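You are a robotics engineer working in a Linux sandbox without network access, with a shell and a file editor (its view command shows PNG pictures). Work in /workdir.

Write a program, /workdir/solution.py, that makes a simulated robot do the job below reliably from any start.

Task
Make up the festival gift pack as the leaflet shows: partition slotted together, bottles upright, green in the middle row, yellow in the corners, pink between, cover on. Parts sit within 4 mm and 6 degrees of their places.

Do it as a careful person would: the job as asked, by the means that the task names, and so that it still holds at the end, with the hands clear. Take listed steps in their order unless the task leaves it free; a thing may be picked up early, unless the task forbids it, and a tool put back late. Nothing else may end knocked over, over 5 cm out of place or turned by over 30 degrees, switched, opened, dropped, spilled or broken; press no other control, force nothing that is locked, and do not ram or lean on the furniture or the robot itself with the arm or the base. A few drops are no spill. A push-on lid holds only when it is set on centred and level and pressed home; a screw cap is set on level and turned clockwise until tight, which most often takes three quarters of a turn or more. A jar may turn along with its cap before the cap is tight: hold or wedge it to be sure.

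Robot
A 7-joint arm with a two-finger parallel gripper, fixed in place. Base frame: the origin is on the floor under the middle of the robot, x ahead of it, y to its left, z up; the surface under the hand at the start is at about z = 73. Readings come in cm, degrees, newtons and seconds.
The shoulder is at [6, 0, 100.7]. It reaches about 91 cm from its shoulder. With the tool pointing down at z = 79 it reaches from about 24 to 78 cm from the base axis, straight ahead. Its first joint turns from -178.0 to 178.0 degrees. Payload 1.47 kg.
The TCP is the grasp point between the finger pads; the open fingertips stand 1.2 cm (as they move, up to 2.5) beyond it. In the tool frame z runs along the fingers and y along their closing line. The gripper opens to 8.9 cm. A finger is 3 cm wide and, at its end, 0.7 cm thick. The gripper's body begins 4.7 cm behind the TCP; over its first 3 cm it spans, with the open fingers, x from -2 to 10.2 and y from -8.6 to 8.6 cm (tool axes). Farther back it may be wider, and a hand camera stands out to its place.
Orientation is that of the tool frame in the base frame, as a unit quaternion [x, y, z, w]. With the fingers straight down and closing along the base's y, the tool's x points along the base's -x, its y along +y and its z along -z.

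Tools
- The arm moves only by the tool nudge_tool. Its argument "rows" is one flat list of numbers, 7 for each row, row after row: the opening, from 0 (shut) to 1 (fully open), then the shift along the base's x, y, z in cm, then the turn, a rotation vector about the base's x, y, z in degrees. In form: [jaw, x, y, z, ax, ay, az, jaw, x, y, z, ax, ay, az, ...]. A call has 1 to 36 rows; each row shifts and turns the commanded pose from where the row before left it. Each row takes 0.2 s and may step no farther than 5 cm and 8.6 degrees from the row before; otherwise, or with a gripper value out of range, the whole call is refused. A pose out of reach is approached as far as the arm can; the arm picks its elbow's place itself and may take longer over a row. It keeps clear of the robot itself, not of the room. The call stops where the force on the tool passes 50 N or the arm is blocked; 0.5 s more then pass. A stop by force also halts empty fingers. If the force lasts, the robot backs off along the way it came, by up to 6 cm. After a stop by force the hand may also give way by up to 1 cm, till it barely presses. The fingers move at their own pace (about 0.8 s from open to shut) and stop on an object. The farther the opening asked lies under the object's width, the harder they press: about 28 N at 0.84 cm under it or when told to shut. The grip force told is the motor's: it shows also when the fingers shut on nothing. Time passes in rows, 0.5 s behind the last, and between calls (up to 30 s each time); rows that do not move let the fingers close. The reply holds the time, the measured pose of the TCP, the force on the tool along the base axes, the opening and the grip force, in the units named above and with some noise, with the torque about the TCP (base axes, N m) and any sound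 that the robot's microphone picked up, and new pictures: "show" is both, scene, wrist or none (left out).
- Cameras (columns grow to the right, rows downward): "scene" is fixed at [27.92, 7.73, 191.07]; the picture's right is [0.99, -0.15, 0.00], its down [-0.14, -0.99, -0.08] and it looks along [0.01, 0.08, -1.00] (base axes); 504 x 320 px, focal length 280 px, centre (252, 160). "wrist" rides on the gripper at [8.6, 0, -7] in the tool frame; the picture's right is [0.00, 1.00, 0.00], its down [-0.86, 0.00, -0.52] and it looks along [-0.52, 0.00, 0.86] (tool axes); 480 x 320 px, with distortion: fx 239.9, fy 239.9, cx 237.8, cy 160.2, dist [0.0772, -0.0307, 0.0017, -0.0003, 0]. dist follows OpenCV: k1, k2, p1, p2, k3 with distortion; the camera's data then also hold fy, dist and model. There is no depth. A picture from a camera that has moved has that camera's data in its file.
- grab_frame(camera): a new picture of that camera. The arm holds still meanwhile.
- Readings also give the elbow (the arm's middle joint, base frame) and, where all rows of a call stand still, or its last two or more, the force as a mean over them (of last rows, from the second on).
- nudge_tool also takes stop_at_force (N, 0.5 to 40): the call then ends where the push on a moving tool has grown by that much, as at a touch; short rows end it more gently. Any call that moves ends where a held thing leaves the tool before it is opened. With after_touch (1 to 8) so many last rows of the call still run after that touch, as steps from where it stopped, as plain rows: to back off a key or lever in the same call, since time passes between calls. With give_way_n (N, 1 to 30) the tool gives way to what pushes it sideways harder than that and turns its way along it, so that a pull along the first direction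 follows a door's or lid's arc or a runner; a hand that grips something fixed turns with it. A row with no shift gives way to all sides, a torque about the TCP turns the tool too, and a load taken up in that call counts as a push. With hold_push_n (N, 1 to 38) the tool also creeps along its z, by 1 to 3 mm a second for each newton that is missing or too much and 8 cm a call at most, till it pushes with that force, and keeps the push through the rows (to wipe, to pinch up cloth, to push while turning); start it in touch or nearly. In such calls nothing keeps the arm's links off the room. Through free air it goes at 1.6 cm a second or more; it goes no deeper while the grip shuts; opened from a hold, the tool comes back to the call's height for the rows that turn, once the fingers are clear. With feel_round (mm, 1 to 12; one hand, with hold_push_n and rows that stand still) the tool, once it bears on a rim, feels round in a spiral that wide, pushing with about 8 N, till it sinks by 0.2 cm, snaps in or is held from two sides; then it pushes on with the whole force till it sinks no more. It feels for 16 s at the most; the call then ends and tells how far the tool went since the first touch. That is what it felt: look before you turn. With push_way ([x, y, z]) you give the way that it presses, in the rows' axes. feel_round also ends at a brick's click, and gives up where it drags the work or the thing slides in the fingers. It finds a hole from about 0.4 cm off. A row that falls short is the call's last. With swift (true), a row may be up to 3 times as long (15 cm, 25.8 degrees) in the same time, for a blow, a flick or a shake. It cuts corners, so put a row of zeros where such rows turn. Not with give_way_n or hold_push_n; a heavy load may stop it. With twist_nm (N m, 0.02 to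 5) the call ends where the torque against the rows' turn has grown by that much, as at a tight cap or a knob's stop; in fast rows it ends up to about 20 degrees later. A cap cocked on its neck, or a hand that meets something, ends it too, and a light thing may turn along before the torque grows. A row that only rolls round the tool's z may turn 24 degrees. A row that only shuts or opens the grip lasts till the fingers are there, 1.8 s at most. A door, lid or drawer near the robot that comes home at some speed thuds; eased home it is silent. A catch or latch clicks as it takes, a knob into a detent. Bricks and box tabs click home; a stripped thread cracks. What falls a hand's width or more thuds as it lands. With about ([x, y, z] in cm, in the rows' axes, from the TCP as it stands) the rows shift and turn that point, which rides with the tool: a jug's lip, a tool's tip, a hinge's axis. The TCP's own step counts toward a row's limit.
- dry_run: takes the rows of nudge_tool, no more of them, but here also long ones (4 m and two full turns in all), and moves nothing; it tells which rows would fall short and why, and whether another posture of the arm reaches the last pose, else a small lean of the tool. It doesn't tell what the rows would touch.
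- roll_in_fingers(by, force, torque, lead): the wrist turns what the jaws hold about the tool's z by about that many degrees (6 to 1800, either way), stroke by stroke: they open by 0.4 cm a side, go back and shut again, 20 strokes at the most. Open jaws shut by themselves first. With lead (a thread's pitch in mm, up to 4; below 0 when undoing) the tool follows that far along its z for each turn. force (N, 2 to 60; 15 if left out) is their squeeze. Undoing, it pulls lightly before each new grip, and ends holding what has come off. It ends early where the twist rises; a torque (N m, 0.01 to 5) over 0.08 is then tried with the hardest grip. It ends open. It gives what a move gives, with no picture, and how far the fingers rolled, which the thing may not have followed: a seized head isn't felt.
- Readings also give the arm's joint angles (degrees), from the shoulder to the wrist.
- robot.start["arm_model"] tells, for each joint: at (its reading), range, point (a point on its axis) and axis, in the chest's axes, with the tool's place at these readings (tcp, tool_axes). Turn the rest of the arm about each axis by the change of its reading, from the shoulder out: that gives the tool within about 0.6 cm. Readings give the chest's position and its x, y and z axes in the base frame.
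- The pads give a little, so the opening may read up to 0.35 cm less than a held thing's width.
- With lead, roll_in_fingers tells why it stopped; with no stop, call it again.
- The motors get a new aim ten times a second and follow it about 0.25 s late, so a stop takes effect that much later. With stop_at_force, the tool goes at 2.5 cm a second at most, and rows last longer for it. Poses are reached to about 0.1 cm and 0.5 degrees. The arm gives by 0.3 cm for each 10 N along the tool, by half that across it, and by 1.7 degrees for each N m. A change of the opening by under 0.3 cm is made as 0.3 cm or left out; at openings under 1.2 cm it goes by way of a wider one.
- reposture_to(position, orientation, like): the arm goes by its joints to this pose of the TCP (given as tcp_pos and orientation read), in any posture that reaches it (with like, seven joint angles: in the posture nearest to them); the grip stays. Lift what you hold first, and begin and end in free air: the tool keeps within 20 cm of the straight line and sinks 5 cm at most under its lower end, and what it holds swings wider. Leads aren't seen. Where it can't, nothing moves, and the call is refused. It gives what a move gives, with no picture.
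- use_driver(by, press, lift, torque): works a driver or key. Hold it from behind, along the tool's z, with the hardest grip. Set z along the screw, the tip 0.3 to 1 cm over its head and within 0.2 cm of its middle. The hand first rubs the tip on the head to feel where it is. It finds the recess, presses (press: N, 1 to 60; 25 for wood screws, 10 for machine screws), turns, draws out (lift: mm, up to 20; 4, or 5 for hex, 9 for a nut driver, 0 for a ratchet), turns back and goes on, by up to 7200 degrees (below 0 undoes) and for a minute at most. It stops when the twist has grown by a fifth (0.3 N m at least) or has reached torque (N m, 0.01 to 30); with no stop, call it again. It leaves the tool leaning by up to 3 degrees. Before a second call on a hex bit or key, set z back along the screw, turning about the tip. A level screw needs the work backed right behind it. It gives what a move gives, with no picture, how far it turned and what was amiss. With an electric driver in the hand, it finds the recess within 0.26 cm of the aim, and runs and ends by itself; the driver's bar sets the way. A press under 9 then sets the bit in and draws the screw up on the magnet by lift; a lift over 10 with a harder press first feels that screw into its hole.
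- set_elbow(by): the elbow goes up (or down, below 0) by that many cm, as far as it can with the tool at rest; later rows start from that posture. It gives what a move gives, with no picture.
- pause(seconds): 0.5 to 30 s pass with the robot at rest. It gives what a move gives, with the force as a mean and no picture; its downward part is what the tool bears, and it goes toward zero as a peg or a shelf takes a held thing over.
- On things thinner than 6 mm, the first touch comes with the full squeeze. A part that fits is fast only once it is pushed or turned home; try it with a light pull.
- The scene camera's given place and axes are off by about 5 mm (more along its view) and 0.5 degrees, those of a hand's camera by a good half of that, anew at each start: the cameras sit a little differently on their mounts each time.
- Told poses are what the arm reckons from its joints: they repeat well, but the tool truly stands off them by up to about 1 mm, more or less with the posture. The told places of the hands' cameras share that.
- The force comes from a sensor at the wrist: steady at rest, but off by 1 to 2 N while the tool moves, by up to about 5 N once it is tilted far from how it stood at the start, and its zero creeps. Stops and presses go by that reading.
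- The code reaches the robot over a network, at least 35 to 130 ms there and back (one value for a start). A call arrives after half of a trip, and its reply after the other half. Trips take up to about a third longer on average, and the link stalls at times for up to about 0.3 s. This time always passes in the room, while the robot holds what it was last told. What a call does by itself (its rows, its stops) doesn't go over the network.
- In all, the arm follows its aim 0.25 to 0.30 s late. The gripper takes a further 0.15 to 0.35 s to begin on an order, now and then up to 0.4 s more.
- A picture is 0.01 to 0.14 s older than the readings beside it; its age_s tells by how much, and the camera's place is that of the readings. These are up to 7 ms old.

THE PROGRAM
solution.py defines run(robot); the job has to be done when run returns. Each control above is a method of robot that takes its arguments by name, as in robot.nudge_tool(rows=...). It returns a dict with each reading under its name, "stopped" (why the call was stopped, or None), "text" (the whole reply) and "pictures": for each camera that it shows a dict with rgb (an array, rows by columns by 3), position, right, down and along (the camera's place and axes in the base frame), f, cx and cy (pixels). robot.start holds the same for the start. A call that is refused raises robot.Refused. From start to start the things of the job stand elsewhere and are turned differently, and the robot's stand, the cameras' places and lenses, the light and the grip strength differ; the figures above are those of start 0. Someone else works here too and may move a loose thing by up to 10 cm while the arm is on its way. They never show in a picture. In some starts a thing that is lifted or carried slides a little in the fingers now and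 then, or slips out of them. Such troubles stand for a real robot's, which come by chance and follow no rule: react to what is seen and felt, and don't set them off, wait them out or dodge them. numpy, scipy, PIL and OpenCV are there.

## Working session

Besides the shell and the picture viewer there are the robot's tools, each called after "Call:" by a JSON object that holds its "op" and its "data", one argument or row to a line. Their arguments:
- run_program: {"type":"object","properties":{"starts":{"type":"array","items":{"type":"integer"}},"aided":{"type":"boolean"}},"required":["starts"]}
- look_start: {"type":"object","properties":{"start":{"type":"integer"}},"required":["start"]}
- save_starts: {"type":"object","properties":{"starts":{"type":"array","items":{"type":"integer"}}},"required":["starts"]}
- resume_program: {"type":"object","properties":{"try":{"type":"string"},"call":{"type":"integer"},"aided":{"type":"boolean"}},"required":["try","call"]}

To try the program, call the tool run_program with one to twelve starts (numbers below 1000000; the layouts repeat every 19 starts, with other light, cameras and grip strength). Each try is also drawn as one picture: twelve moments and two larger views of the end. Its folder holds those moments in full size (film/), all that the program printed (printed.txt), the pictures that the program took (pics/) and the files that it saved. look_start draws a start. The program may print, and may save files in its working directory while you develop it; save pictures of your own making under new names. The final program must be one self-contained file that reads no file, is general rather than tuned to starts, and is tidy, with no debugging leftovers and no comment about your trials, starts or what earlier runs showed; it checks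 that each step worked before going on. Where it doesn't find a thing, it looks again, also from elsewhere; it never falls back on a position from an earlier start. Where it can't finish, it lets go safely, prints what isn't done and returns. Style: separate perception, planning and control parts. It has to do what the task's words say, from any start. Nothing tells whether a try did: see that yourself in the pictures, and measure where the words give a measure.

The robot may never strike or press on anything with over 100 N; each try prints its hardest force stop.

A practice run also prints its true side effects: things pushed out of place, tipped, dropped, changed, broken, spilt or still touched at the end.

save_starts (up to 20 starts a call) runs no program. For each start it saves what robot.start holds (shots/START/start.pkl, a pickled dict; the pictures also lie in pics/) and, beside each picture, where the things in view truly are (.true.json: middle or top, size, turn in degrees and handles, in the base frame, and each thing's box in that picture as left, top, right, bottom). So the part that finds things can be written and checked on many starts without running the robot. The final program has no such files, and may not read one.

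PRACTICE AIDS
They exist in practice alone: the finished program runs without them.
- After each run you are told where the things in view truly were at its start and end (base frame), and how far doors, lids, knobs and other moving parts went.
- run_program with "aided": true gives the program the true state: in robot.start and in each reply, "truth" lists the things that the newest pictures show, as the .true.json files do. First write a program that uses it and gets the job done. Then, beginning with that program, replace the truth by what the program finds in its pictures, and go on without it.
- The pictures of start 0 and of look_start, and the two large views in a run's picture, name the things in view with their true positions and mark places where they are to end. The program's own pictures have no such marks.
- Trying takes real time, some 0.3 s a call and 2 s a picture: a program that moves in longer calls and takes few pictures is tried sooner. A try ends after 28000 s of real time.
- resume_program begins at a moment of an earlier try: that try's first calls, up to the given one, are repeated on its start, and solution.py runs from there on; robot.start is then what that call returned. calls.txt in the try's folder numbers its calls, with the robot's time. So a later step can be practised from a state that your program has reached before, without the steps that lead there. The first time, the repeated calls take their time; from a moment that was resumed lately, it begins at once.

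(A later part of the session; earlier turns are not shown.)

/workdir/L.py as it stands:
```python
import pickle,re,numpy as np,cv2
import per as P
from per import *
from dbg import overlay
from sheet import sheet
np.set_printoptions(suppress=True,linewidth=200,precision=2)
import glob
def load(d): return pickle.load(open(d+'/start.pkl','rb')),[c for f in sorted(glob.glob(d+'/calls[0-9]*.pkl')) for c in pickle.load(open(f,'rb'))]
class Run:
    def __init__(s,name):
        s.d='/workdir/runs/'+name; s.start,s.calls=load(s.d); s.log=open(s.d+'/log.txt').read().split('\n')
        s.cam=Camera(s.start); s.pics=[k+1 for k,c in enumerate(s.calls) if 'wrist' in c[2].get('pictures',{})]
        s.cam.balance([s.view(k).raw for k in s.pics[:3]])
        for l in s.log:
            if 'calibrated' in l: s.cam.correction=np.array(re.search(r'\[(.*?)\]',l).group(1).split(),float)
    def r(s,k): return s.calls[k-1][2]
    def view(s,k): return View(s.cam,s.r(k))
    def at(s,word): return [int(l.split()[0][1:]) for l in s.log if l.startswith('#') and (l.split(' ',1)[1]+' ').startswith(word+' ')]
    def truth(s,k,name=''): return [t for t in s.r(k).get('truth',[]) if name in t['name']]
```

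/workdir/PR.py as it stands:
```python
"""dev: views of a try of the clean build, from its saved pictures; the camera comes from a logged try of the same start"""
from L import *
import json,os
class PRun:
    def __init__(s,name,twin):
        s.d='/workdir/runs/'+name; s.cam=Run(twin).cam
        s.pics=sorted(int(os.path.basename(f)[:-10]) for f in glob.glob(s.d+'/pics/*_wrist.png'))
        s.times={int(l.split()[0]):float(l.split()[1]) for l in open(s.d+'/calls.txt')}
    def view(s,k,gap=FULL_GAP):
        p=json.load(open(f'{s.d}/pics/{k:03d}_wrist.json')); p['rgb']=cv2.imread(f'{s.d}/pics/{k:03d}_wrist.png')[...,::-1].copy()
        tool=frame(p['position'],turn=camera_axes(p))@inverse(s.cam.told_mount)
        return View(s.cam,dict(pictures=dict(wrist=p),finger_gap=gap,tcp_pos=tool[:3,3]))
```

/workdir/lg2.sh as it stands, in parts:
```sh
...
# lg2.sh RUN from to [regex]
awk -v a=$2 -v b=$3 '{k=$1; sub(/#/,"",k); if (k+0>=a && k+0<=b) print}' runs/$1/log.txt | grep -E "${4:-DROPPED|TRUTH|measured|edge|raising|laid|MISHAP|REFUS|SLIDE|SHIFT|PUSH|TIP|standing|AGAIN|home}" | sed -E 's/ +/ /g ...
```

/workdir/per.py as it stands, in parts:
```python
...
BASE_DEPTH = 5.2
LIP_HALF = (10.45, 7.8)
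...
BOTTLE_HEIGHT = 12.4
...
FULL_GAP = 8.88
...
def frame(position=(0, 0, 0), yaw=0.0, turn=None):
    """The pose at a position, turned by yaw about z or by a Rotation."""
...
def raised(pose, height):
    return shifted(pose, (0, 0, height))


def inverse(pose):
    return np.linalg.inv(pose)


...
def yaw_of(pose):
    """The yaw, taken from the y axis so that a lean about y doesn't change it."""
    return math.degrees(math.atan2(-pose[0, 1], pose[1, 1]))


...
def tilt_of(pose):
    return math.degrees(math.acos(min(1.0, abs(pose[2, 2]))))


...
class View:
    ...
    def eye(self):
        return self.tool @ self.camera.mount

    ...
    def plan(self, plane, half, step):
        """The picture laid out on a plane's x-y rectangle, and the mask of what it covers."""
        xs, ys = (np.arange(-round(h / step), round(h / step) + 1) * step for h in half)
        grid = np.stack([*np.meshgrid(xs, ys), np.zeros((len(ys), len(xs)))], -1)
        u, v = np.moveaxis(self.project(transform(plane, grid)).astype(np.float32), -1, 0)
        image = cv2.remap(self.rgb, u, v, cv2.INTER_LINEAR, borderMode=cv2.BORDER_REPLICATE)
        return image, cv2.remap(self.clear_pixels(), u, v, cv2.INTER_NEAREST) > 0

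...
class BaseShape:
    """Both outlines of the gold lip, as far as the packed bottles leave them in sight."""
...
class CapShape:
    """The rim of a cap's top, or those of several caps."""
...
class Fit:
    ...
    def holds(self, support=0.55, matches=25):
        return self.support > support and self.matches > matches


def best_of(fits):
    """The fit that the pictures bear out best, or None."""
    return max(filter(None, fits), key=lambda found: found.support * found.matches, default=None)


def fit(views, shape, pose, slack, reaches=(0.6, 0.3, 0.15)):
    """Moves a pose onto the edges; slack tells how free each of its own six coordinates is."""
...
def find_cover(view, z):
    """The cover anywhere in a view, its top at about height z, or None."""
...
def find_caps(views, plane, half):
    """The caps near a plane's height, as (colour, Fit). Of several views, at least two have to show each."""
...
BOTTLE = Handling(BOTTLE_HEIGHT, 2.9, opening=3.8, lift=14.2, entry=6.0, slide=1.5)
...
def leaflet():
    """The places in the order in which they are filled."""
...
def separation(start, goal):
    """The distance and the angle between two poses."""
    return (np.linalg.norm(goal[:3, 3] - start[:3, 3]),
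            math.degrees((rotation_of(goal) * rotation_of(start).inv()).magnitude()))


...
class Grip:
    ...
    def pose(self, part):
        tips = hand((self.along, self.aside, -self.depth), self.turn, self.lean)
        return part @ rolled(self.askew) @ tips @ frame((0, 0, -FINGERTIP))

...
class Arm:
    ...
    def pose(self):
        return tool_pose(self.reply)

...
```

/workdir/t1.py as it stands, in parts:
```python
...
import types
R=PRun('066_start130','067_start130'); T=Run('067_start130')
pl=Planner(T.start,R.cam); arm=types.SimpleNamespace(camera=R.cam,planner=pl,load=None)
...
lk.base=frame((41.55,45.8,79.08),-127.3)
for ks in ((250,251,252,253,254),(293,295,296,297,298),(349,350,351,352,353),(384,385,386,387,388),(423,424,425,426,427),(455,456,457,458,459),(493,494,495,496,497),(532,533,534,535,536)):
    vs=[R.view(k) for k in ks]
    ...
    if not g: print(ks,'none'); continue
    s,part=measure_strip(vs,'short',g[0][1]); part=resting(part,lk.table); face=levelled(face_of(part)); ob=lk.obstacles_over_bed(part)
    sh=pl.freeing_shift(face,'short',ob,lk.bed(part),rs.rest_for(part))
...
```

```bash
cd /workdir && sed -i "s/    s,part=measure_strip(vs,'short',g\[0\]\[1\]); part=/    s,part=measure_strip(vs,'short',g[0][1])\n    if part is None: part=g[0][1]; print('  (rough)')\n    part=/; s/(293,295,296,297,298)/(295,296,297,298)/" t1.py && python t1.py 2>&1 | sed 's/np.float64//g'; cat > t2.py <<'E'
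from PR import *
R=PRun('066_start130','067_start130')
ims=[]
for k in (250,295,349,384,423,455,493,532):
    v=R.view(k); im,kn=v.plan(frame((30,48,73.4),0),(22,18),0.125); im=np.clip(im*330,0,255).astype(np.uint8)[::-1,:,::-1].copy(); cv2.putText(im,str(k),(5,20),0,0.7,(255,255,255),2); ims.append(im)
cv2.imwrite('v/a.png',np.vstack([np.hstack(ims[k:k+4]) for k in range(0,len(ims),4)]))
E
python t2.py
```

```text
250 0.44 face [32.91 54.25 73.4 ] -128 roll -93 in base [ -1.49 -11.99  -5.68] base [41.55 45.8 ] -127 shift [-4.93 -6.3   0.  ] in base [ 8.  -0.1  0. ]
      Grip(turn=0, lean=0, depth=-0.8, opening=0.0, along=(0.0), aside=0.0, askew=0.0, lead_in=()) room [(0.62), (0.62), (0.62), (0.62), (0.62)]
  (rough)
295 0.39 face [32.93 54.22 73.5 ] -128 roll -95 in base [ -1.48 -11.96  -5.58] base [41.55 45.8 ] -127 shift [-4.93 -6.3   0.  ] in base [ 8.  -0.1  0. ]
      Grip(turn=0, lean=0, depth=-0.8, opening=0.0, along=(0.0), aside=0.0, askew=0.0, lead_in=()) room [(0.72), (0.72), (0.72), (0.72), (0.72)]
349 0.65 face [32.82 54.33 73.6 ] 52 roll 97 in base [ -1.49 -12.11  -5.48] base [41.55 45.8 ] -127 shift [-6.38 -4.82  0.  ] in base [ 7.7  -2.15  0.  ]
      Grip(turn=180, lean=0, depth=-0.8, opening=0.0, along=(0.0), aside=0.0, askew=0.0, lead_in=()) room [(0.82), (1.1), (0.92), (0.75), (0.58)]
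384 0.6 face [32.85 54.32 73.54] 52 roll 96 in base [ -1.5  -12.08  -5.54] base [41.55 45.8 ] -127 shift [-6.38 -4.83  0.  ] in base [ 7.71 -2.15  0.  ]
      Grip(turn=180, lean=0, depth=-0.8, opening=0.0, along=(0.0), aside=0.0, askew=0.0, lead_in=()) room [(0.76), (1.11), (0.95), (0.78), (0.61)]
423 0.62 face [26.14 48.4  73.3 ] -105 roll -91 in base [ -5.03 -12.07  -5.78] base [36.68 40.66] -104 shift [-5.7  -5.61  0.  ] in base [ 6.8  -4.21  0.  ]
      Grip(turn=0, lean=0, depth=-0.8, opening=0.0, along=(0.0), aside=0.0, askew=0.0, lead_in=()) room [(0.54), (1.17), (1.37), (2.02), (2.02)]
455 0.8 face [22.12 44.53 73.38] 75 roll 93 in base [ -0.32 -15.15  -5.7 ] base [36.77 40.67] -104 shift [-1.07 -1.05  0.  ] in base [ 1.28 -0.79  0.  ]
      Grip(turn=180, lean=0, depth=-0.8, opening=0.0, along=(0.0), aside=0.0, askew=0.0, lead_in=()) room [(2.1), (2.1), (2.1), (2.1), (2.1)]
493 0.83 face [21.27 43.89 73.39] 73 roll 93 in base [  0.51 -15.79  -5.69] base [36.75 40.68] -104 shift [-1.09 -1.03  0.  ] in base [ 1.26 -0.82  0.  ]
      Grip(turn=180, lean=0, depth=-0.8, opening=0.0, along=(0.0), aside=0.0, askew=0.0, lead_in=()) room [(2.11), (2.11), (2.11), (2.11), (2.11)]
532 0.82 face [20.4  43.23 73.35] -108 roll -92 in base [  1.37 -16.51  -5.73] base [36.78 40.7 ] -104 shift [-0.08 -1.5   0.  ] in base [1.47 0.28 0.  ]
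      Grip(turn=0, lean=0, depth=-0.8, opening=0.0, along=(0.0), aside=0.0, askew=0.0, lead_in=()) room [(2.07), (2.07), (2.07), (2.07), (2.07)]
```

View /workdir/v/a.png

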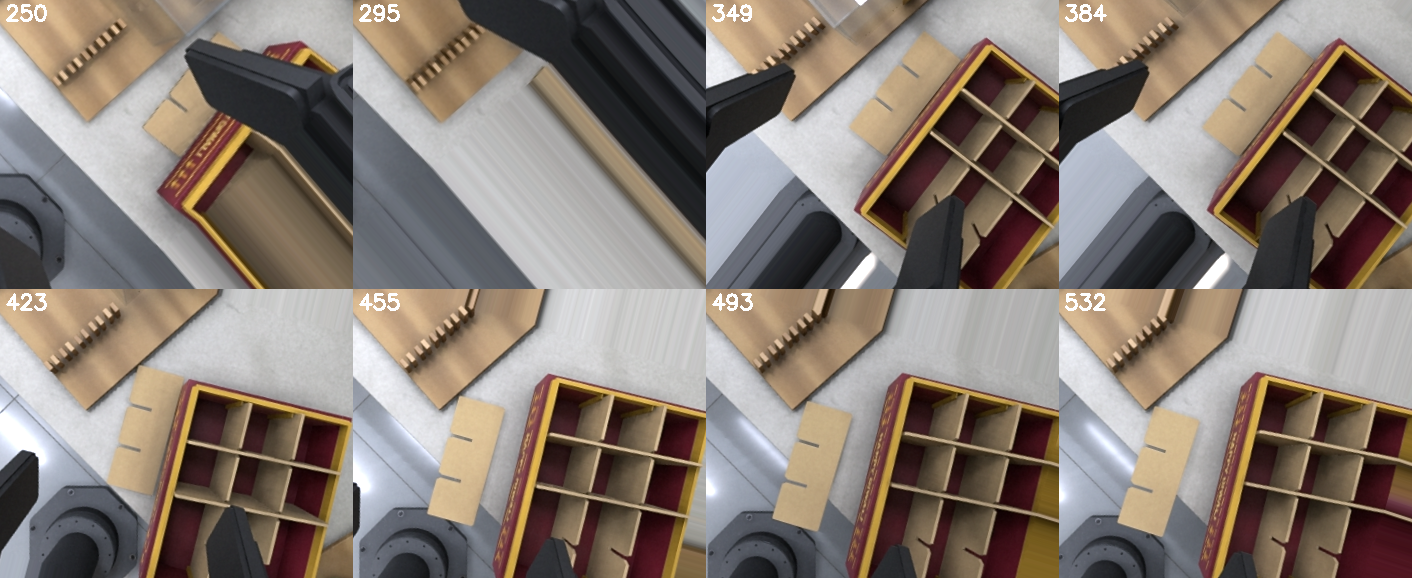

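```bash
cd /workdir && cat > t1.py <<'E'
from PR import *
R=PRun('066_start126','067_start126')
cells=[p for p in leaflet() if p.handling is BOTTLE]
base=frame((35.65,47.15,79.1),-163); T=Run('067_start126'); z=float(re.search(r'\[\[(.*?)\]',[l for l in T.log if 'calibrated' in l][0]).group(1).split()[2]); base[2,3]=z
P_=R.pics; seenb={}
for a,b in zip(P_,P_[1:]):
    if b!=a+1 or a<220: continue
    vs=[R.view(a),R.view(b)]
    if np.linalg.norm(vs[0].eye[:2,3]-base[:2,3])>22: continue
    caps=find_caps(vs,base@frame((0,0,BOTTLE_HEIGHT-BASE_DEPTH)),np.add(LIP_HALF,1))
    for c,f in caps:
        for i,cell in enumerate(cells):
            if c==cell.kind and separation(base@cell.pose,f.pose)[0]<1.2: seenb[i]=cell.pose
    f=fit(vs,BaseShape(list(seenb.values())),base,(0.5,0.5,0,0,0,2))
    if not f.holds(0.5,30): continue
    base=f.pose
    out={i:(inverse(base)@f.pose-cell.pose)[:2,3].round(2).tolist() for c,f in caps for i,cell in enumerate(cells) if c==cell.kind and separation(base@cell.pose,f.pose)[0]<0.8}
    print(a,base[:2,3],round(yaw_of(base),1),{i:v for i,v in sorted(out.items()) if np.hypot(*v)>0.17},'n',len(out), sorted(out))
E
python t1.py
```

```text
227 [35.55 46.95] -163.3 {} n 0 []
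232 [35.55 47.02] -163.4 {} n 0 []
246 [35.53 46.92] -163.3 {} n 1 [1]
264 [35.49 46.96] -163.3 {} n 2 [0, 1]
267 [35.57 47.  ] -163.2 {} n 0 []
281 [35.55 46.94] -163.3 {} n 2 [1, 3]
299 [35.51 46.97] -163.3 {} n 2 [0, 2]
316 [35.55 46.93] -163.3 {7: [0.05, 0.17]} n 4 [0, 1, 3, 7]
327 [35.51 46.95] -163.3 {} n 3 [0, 1, 2]
330 [35.54 46.96] -163.3 {} n 3 [0, 1, 2]
351 [35.55 46.97] -163.3 {} n 4 [0, 1, 2, 6]
362 [35.54 46.95] -163.3 {} n 1 [3]
365 [35.56 46.94] -163.3 {} n 1 [3]
369 [35.42 46.99] -163.5 {2: [0.03, -0.22]} n 2 [2, 6]
372 [35.37 46.98] -163.5 {7: [0.05, 0.26]} n 3 [1, 3, 7]
441 [35.53 46.94] -163.3 {4: [0.11, -0.15], 7: [0.04, 0.18]} n 9 [0, 1, 2, 3, 4, 6, 7, 10, 11]
452 [35.55 46.95] -163.3 {} n 4 [1, 3, 5, 11]
455 [35.54 46.93] -163.3 {7: [0.03, 0.17]} n 4 [1, 3, 5, 7]
459 [35.55 46.93] -163.3 {0: [0.04, -0.18], 2: [0.09, -0.17]} n 4 [0, 1, 2, 4]
477 [35.55 46.92] -163.3 {} n 5 [1, 3, 5, 9, 11]
494 [35.54 46.9 ] -163.3 {} n 9 [0, 1, 3, 4, 7, 8, 9, 10, 11]
497 [35.55 46.91] -163.3 {7: [0.08, 0.16]} n 11 [0, 1, 2, 3, 4, 5, 7, 8, 9, 10, 11]
500 [35.52 46.97] -163.2 {} n 8 [0, 1, 2, 6, 8, 9, 10, 11]
```

```bash
cd /workdir && tail -28 runs/066_start126/calls.txt | awk '{printf "%s:%s%s ", $1,$2,substr($4,1,1)}'; echo; cat > t1.py <<'E'
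from PR import *
R=PRun('066_start126','067_start126'); T=Run('067_start126')
print([k for k in R.pics if k>=497]); print('\n'.join(l[:150] for l in T.log[-14:]))
cells=[p for p in leaflet() if p.handling is BOTTLE]
base=frame((35.54,46.93,79.1),-163.3); ims=[]; held=None
for k in [k for k in R.pics if k>=503]:
    v=R.view(k,3.57 if 510<k<R.pics[-2] else FULL_GAP); print(k,'tool',v.tool[:3,3],round(yaw_of(v.tool),1),round(tilt_of(v.tool),1))
    for z in (82.9,87.1):
        f=find_cover(v,z)
        if f: print('    cover',f.pose[:3,3],round(yaw_of(f.pose),1),round(f.support,2)); cov=f.pose; break
    if v.gap<4:
        for yaw in (17,197):
          g=frame((*v.tool[:2,3],v.tool[2,3]-2.9),yaw); 
          f=best_of(fit([v],CoverShape,raised(g,-s)@frame(yaw=a),(0.5,0.5,1,1,1,3)) for s in (0,0.7,1.4) for a in (-6,-3,0,3,6))
          print('    in hand',f.pose[:3,3],round(yaw_of(f.pose),1),round(tilt_of(f.pose),1),round(f.support,2),f.matches,(inverse(v.tool)@f.pose)[:3,3])
        v.cover=f.pose; b=fit([v],CapShape([c.pose[:3,3] for c in cells]),base,(0.5,0.5,0,0,0,2)); print('    base by caps',b.pose[:3,3],round(yaw_of(b.pose),1),round(b.support,2),b.matches)
    im=np.clip(v.rgb*330,0,255).astype(np.uint8)[...,::-1].copy(); im=cv2.resize(im,None,fx=0.75,fy=0.75); cv2.putText(im,str(k),(5,20),0,0.7,(255,255,255),2); ims.append(im)
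ims+=[np.zeros_like(ims[0])]*(-len(ims)%4)
cv2.imwrite('v/a.png',np.vstack([np.hstack(ims[k:k+4]) for k in range(0,len(ims),4)]))
E
python t1.py
```

```text
480:1104.3n 481:1105.8n 482:1107.2n 483:1108.7n 484:1110.1n 485:1112.0n 486:1113.2n 487:1114.8n 488:1115.6n 489:1121.9n 490:1123.4n 491:1124.8n 492:1126.3n 493:1127.8n 494:1129.2n 495:1130.7n 496:1132.1n 497:1134.0n 498:1135.2n 499:1136.6n 500:1137.5n 501:1144.8n 502:1146.3n 503:1148.2n 504:1149.8n 505:1151.6r 506:1153.4n 507:1155.3n 
[497, 498, 500, 501, 503, 504, 509, 517, 518, 520, 521, 523, 524, 525, 529, 544, 556, 564, 565]
#422 base [[35.57 47.12 79.09] yaw 16.5 tilt 0.0 sup 0.85 n 184 sd [0.01 0.01 0.   0.   0.   0.08]]
#422 cells 11 12 ((3 [-0.03  0.04  0.04]) (2 [-0.06 -0.03 -0.06]) (1 [ 0.02 -0.    0.02]) (0 [-0.01 -0.02 -0.03]) (10 [-0.01 -0.01  0.02]) (11 [0.02 0
#425 base [[35.57 47.17 79.09] yaw 16.7 tilt 0.0 sup 0.84 n 174 sd [0.01 0.01 0.   0.   0.   0.09]]
#425 cells 6 12 ((3 [-0.02  0.01 -0.05]) (0 [-0.06 -0.03 -0.05]) (1 [-0.01 -0.03 -0.04]) (11 [-0.03  0.04  0.  ]) (9 [ 0.01 -0.08 -0.16]) (5 [-0.01 -0
#427 cover [[21.05 74.48 82.89] yaw -49.8 tilt 0.0 sup 0.96 n 152 sd [0.01 0.01 0.04 0.   0.   0.04]]
#428 cover hover 24 [[21.11 74.5  82.83] yaw 130.2 tilt 0.0 sup 1.00 n 132 sd [0.01 0.01 0.02 0.   0.   0.04]]
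#430 gripped 3.47 [-0.42  0.09  3.45]
#432 in hand 1.00 [ 0.03  0.01 -0.01] 0.13
#432 base [[35.54 47.17 79.09] yaw 17.0 tilt 0.0 sup 0.90 n 297 sd [0.01 0.01 0.   0.   0.   0.04]]
#433 resync 0.14
#435 down [ 0.01  0.04 -0.01]
#436 home True [-0.   -0.01 -0.01]
#441 inspect cover 1.00 [ 0.04 -0.05 -0.  ] 0.35

503 tool [20.74 71.49 98.12] -101.6 29.1
    cover [21.11 74.27 82.81] -49.8 0.94
504 tool [20.51 73.4  90.63] -121.8 24.1
    cover [21.09 74.31 82.79] -49.8 0.89
509 tool [ 36.19  46.34 100.3 ] -55.5 24.0
517 tool [ 30.78  45.65 100.3 ] -118.1 29.1
    cover [35.6  46.75 87.07] 14.3 0.97
    in hand [30.28 46.33 96.69] 13.7 7.3 0.3 28 [-1.43 -0.77  3.32]
    in hand [30.28 46.33 96.69] -166.3 7.3 0.3 28 [-1.43 -0.77  3.32]
    base by caps [35.63 46.66 79.1 ] -165.8 0.58 195
518 tool [ 33.27  36.32 100.3 ] -126.6 29.1
    cover [35.61 46.71 87.08] 14.3 1.0
    in hand [33.17 36.8  97.33] 14.3 0.6 0.26 20 [-1.16 -0.39  2.75]
    in hand [33.17 36.8  97.33] -165.7 0.6 0.26 20 [-1.16 -0.39  2.75]
    base by caps [35.67 46.96 79.1 ] -164.0 0.39 202
520 tool [ 35.42  47.32 104.29] -121.6 29.0
    cover [35.62 46.75 87.07] 14.3 1.0
    in hand [ 34.23  47.81 102.26] 14.5 1.2 0.15 18 [-1.15 -1.28  1.67]
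    in hand [ 34.23  47.81 102.26] -165.5 1.2 0.15 18 [-1.15 -1.28  1.67]
    base by caps [35.66 46.68 79.1 ] -166.2 0.73 155
521 tool [ 28.69  34.97 104.24] -122.6 28.9
    cover [35.59 46.68 87.11] 14.3 1.0
    in hand [28.52 35.63 99.41] 14.6 0.7 0.24 22 [-1.92 -0.53  4.45]
    in hand [28.52 35.63 99.41] -165.4 0.7 0.24 22 [-1.92 -0.53  4.45]
    base by caps [35.66 46.92 79.1 ] -163.9 0.44 283
523 tool [20.81 71.42 98.11] -101.5 29.3
    in hand [20.86 71.51 94.35] 19.5 7.6 0.13 9 [-1.76  0.02  3.33]
    in hand [20.86 71.51 94.35] -160.5 7.6 0.13 9 [-1.76  0.02  3.33]
    base by caps [35.54 46.93 79.1 ] -163.3 1.0 0
524 tool [ 34.24  44.42 102.31] -122.1 29.1
    cover [35.6  46.74 87.06] 14.3 1.0
    in hand [32.89 43.69 97.24] 12.2 11.2 0.25 19 [-3.64 -0.78  3.78]
    in hand [32.89 43.69 97.24] -167.8 11.2 0.25 19 [-3.64 -0.78  3.78]
    base by caps [35.65 46.63 79.1 ] -166.0 0.46 185
525 tool [35.62 46.69 94.5 ] -129.6 0.4
    cover [35.62 46.84 87.08] 14.3 0.94
    in hand [32.93 46.52 88.29] 12.0 8.1 0.17 36 [-1.87 -1.99  6.2 ]
    in hand [32.93 46.52 88.29] -168.0 8.1 0.17 36 [-1.87 -1.99  6.2 ]
    base by caps [35.64 46.76 79.1 ] -165.7 0.38 158
529 tool [ 35.41  46.98 100.06] -127.2 0.4
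    in hand [35.42 47.   97.17] 16.9 0.6 0.96 73 [ 0.02 -0.02  2.89]
    in hand [35.42 47.   97.17] -163.1 0.6 0.96 73 [ 0.02 -0.02  2.89]
    base by caps [35.6  46.88 79.1 ] -167.4 0.49 172
544 tool [35.47 46.82 99.85] -131.6 0.4
    in hand [35.48 46.88 96.97] 13.7 0.8 0.96 74 [ 0.03 -0.02  2.89]
    in hand [35.48 46.88 96.97] -166.3 0.8 0.96 74 [ 0.03 -0.02  2.89]
    base by caps [35.58 46.89 79.1 ] -167.3 0.39 141
556 tool [35.54 46.72 99.83] -132.5 0.3
    in hand [35.53 46.75 96.94] 12.9 1.3 0.93 72 [ 0.03 -0.03  2.9 ]
    in hand [35.53 46.75 96.94] -167.1 1.3 0.93 72 [ 0.03 -0.03  2.9 ]
    base by caps [35.55 46.9  79.1 ] -167.2 0.41 152
564 tool [ 31.1   45.64 100.27] -118.5 29.2
    cover [35.57 46.78 87.07] 13.9 1.0
565 tool [ 32.93  36.1  100.28] -126.4 29.0
    cover [35.54 46.75 87.06] 14.0 1.0
```

View /workdir/v/a.png

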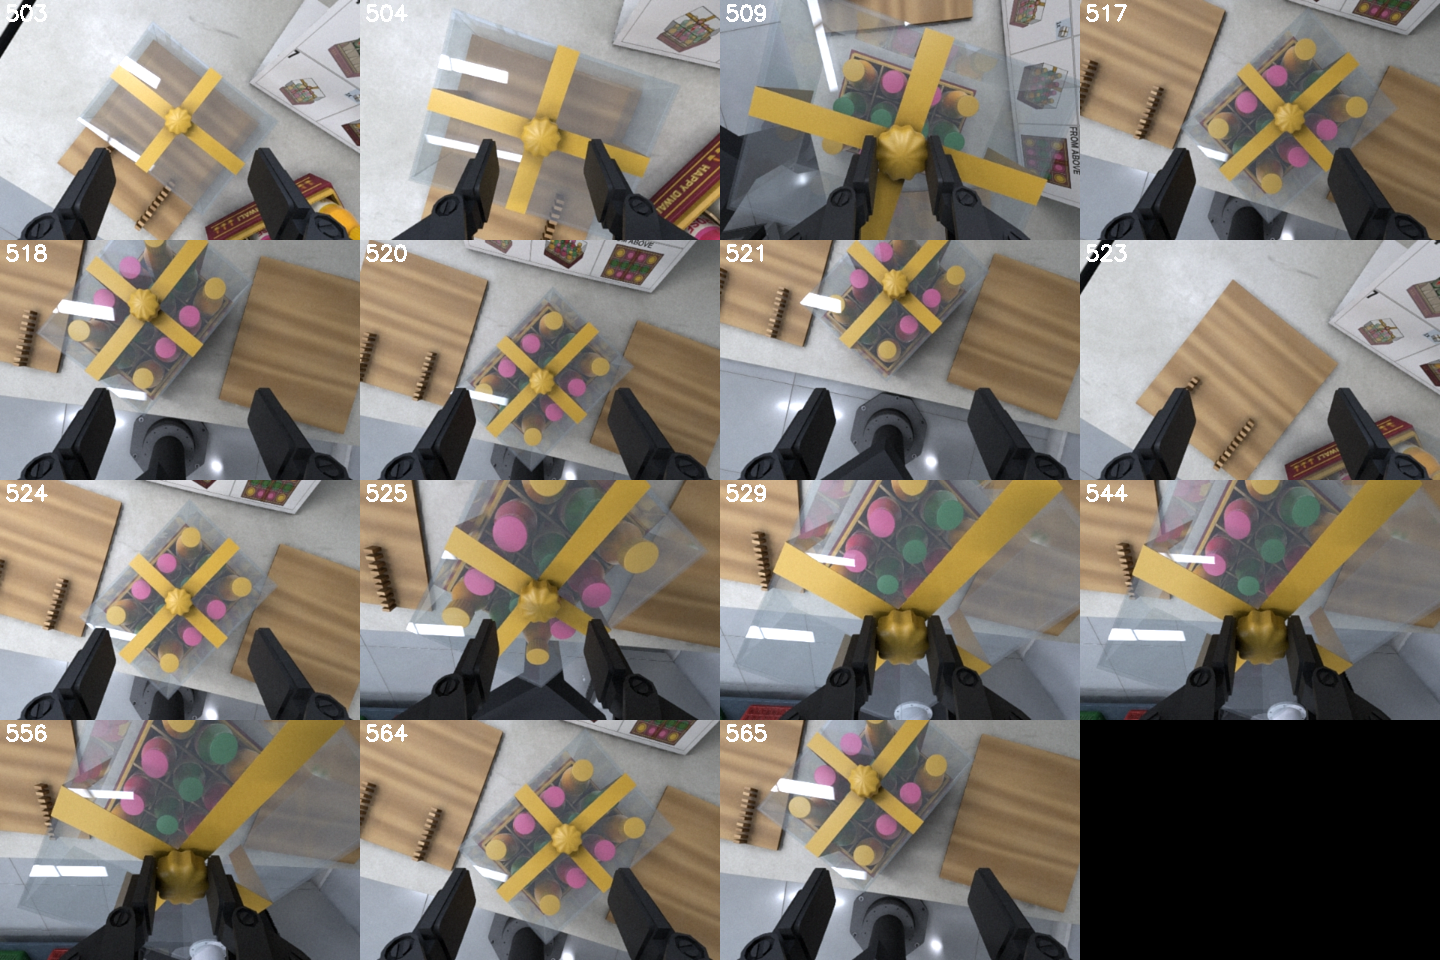

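```bash
cd /workdir; ls; wc -l src/*.py; cat build.sh; cat ed.py
```

```text
L.py
PR.py
bench.py
build.sh
cl.py
crop.py
dbg.py
ds.pkl
e1.py
e2.py
e3.py
e4.py
e5.py
e_tmp.py
ed.py
endcheck.py
ends.py
final.py
final_056.py
final_v6b.py
g1.py
g2.py
g3.py
lg.py
lg2.sh
mkb.sh
mkds.py
mkres.py
mont.py
moved.py
moves.py
p1.py
per.py
pics
proto.py
rep.py
replay.py
runs
same.py
sheet.py
shots
show.py
solution.py
src
src_v1
src_v2
src_v3a
src_v3b
src_v3c
src_v3pre
src_v4a
src_v4b
src_v4c
src_v5a
src_v5b
src_v5c
src_v5d
src_v6a
src_v6b
start0
states
t0.py
t1.py
t100.py
t2.py
t20.py
t21.py
t22.py
t23.py
t24.py
t25.py
t26.py
t27.py
t28.py
t29.py
t3.py
t30.py
t31.py
t32.py
t33.py
t34.py
t4.py
t40.py
t41.py
t42.py
t5.py
t50.py
t51.py
t52.py
t53.py
t54.py
t55.py
t56.py
t57.py
t58.py
t6.py
t60.py
t61.py
t62.py
t63.py
t64.py
t65.py
t66.py
t67.py
t7.py
t70.py
t71.py
t72.py
t73.py
t8.py
t80.py
t81.py
t82.py
t83.py
t84.py
t85.py
t86.py
t87.py
t88.py
t89.py
t9.py
t90.py
t91.py
t92.py
t93.py
t94.py
t95.py
t96.py
t97.py
t_base.py
t_base2.py
t_base3.py
t_base4.py
t_cov.py
unused.py
v
x0.npy
x1.npy
xlib.py
   172 src/a_head.py
    72 src/b_bottle.py
   548 src/b_see.py
   207 src/b_stray.py
   548 src/c_plan.py
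  1050 src/d_ctl.py
    13 src/x_base.py
     8 src/x_bot.py
    18 src/x_cov.py
     8 src/x_exp.py
    16 src/x_res.py
    34 src/y_drop.py
    38 src/z_dev.py
  2732 total
#!/bin/bash
# dev build: solution.py with logging.  "./build.sh final": the clean program.  "./build.sh drop SEED [extra.py]": drops parts on purpose
cd /workdir; cat src/a_head.py src/b_see.py src/b_stray.py src/b_bottle.py src/c_plan.py src/d_ctl.py > /tmp/all.py
grep -v '^ *note(' /tmp/all.py > final.py
(cat /tmp/all.py; printf '\n\ndef note(*words):\n    pass\n') > per.py
if [ "$1" = final ]; then cp final.py solution.py
elif [ "$1" = drop ]; then (cat /tmp/all.py src/y_drop.py $3; echo "SEED = $2"; cat src/z_dev.py) > solution.py
else cat /tmp/all.py src/z_dev.py > solution.py; fi
python -c "import solution, final, per"
def sub(path, old, new):
    s=open(path).read(); assert s.count(old)==1,(old,s.count(old)); open(path,'w').write(s.replace(old,new))
def span(path, a, b, new):
    s=open(path).read(); assert s.count(a)==1,(a,s.count(a)); i=s.index(a); j=s.index(b,i); open(path,'w').write(s[:i]+new+s[j:])
A='src/a_head.py'; B='src/b_see.py'; C='src/c_plan.py'; D='src/d_ctl.py'
```

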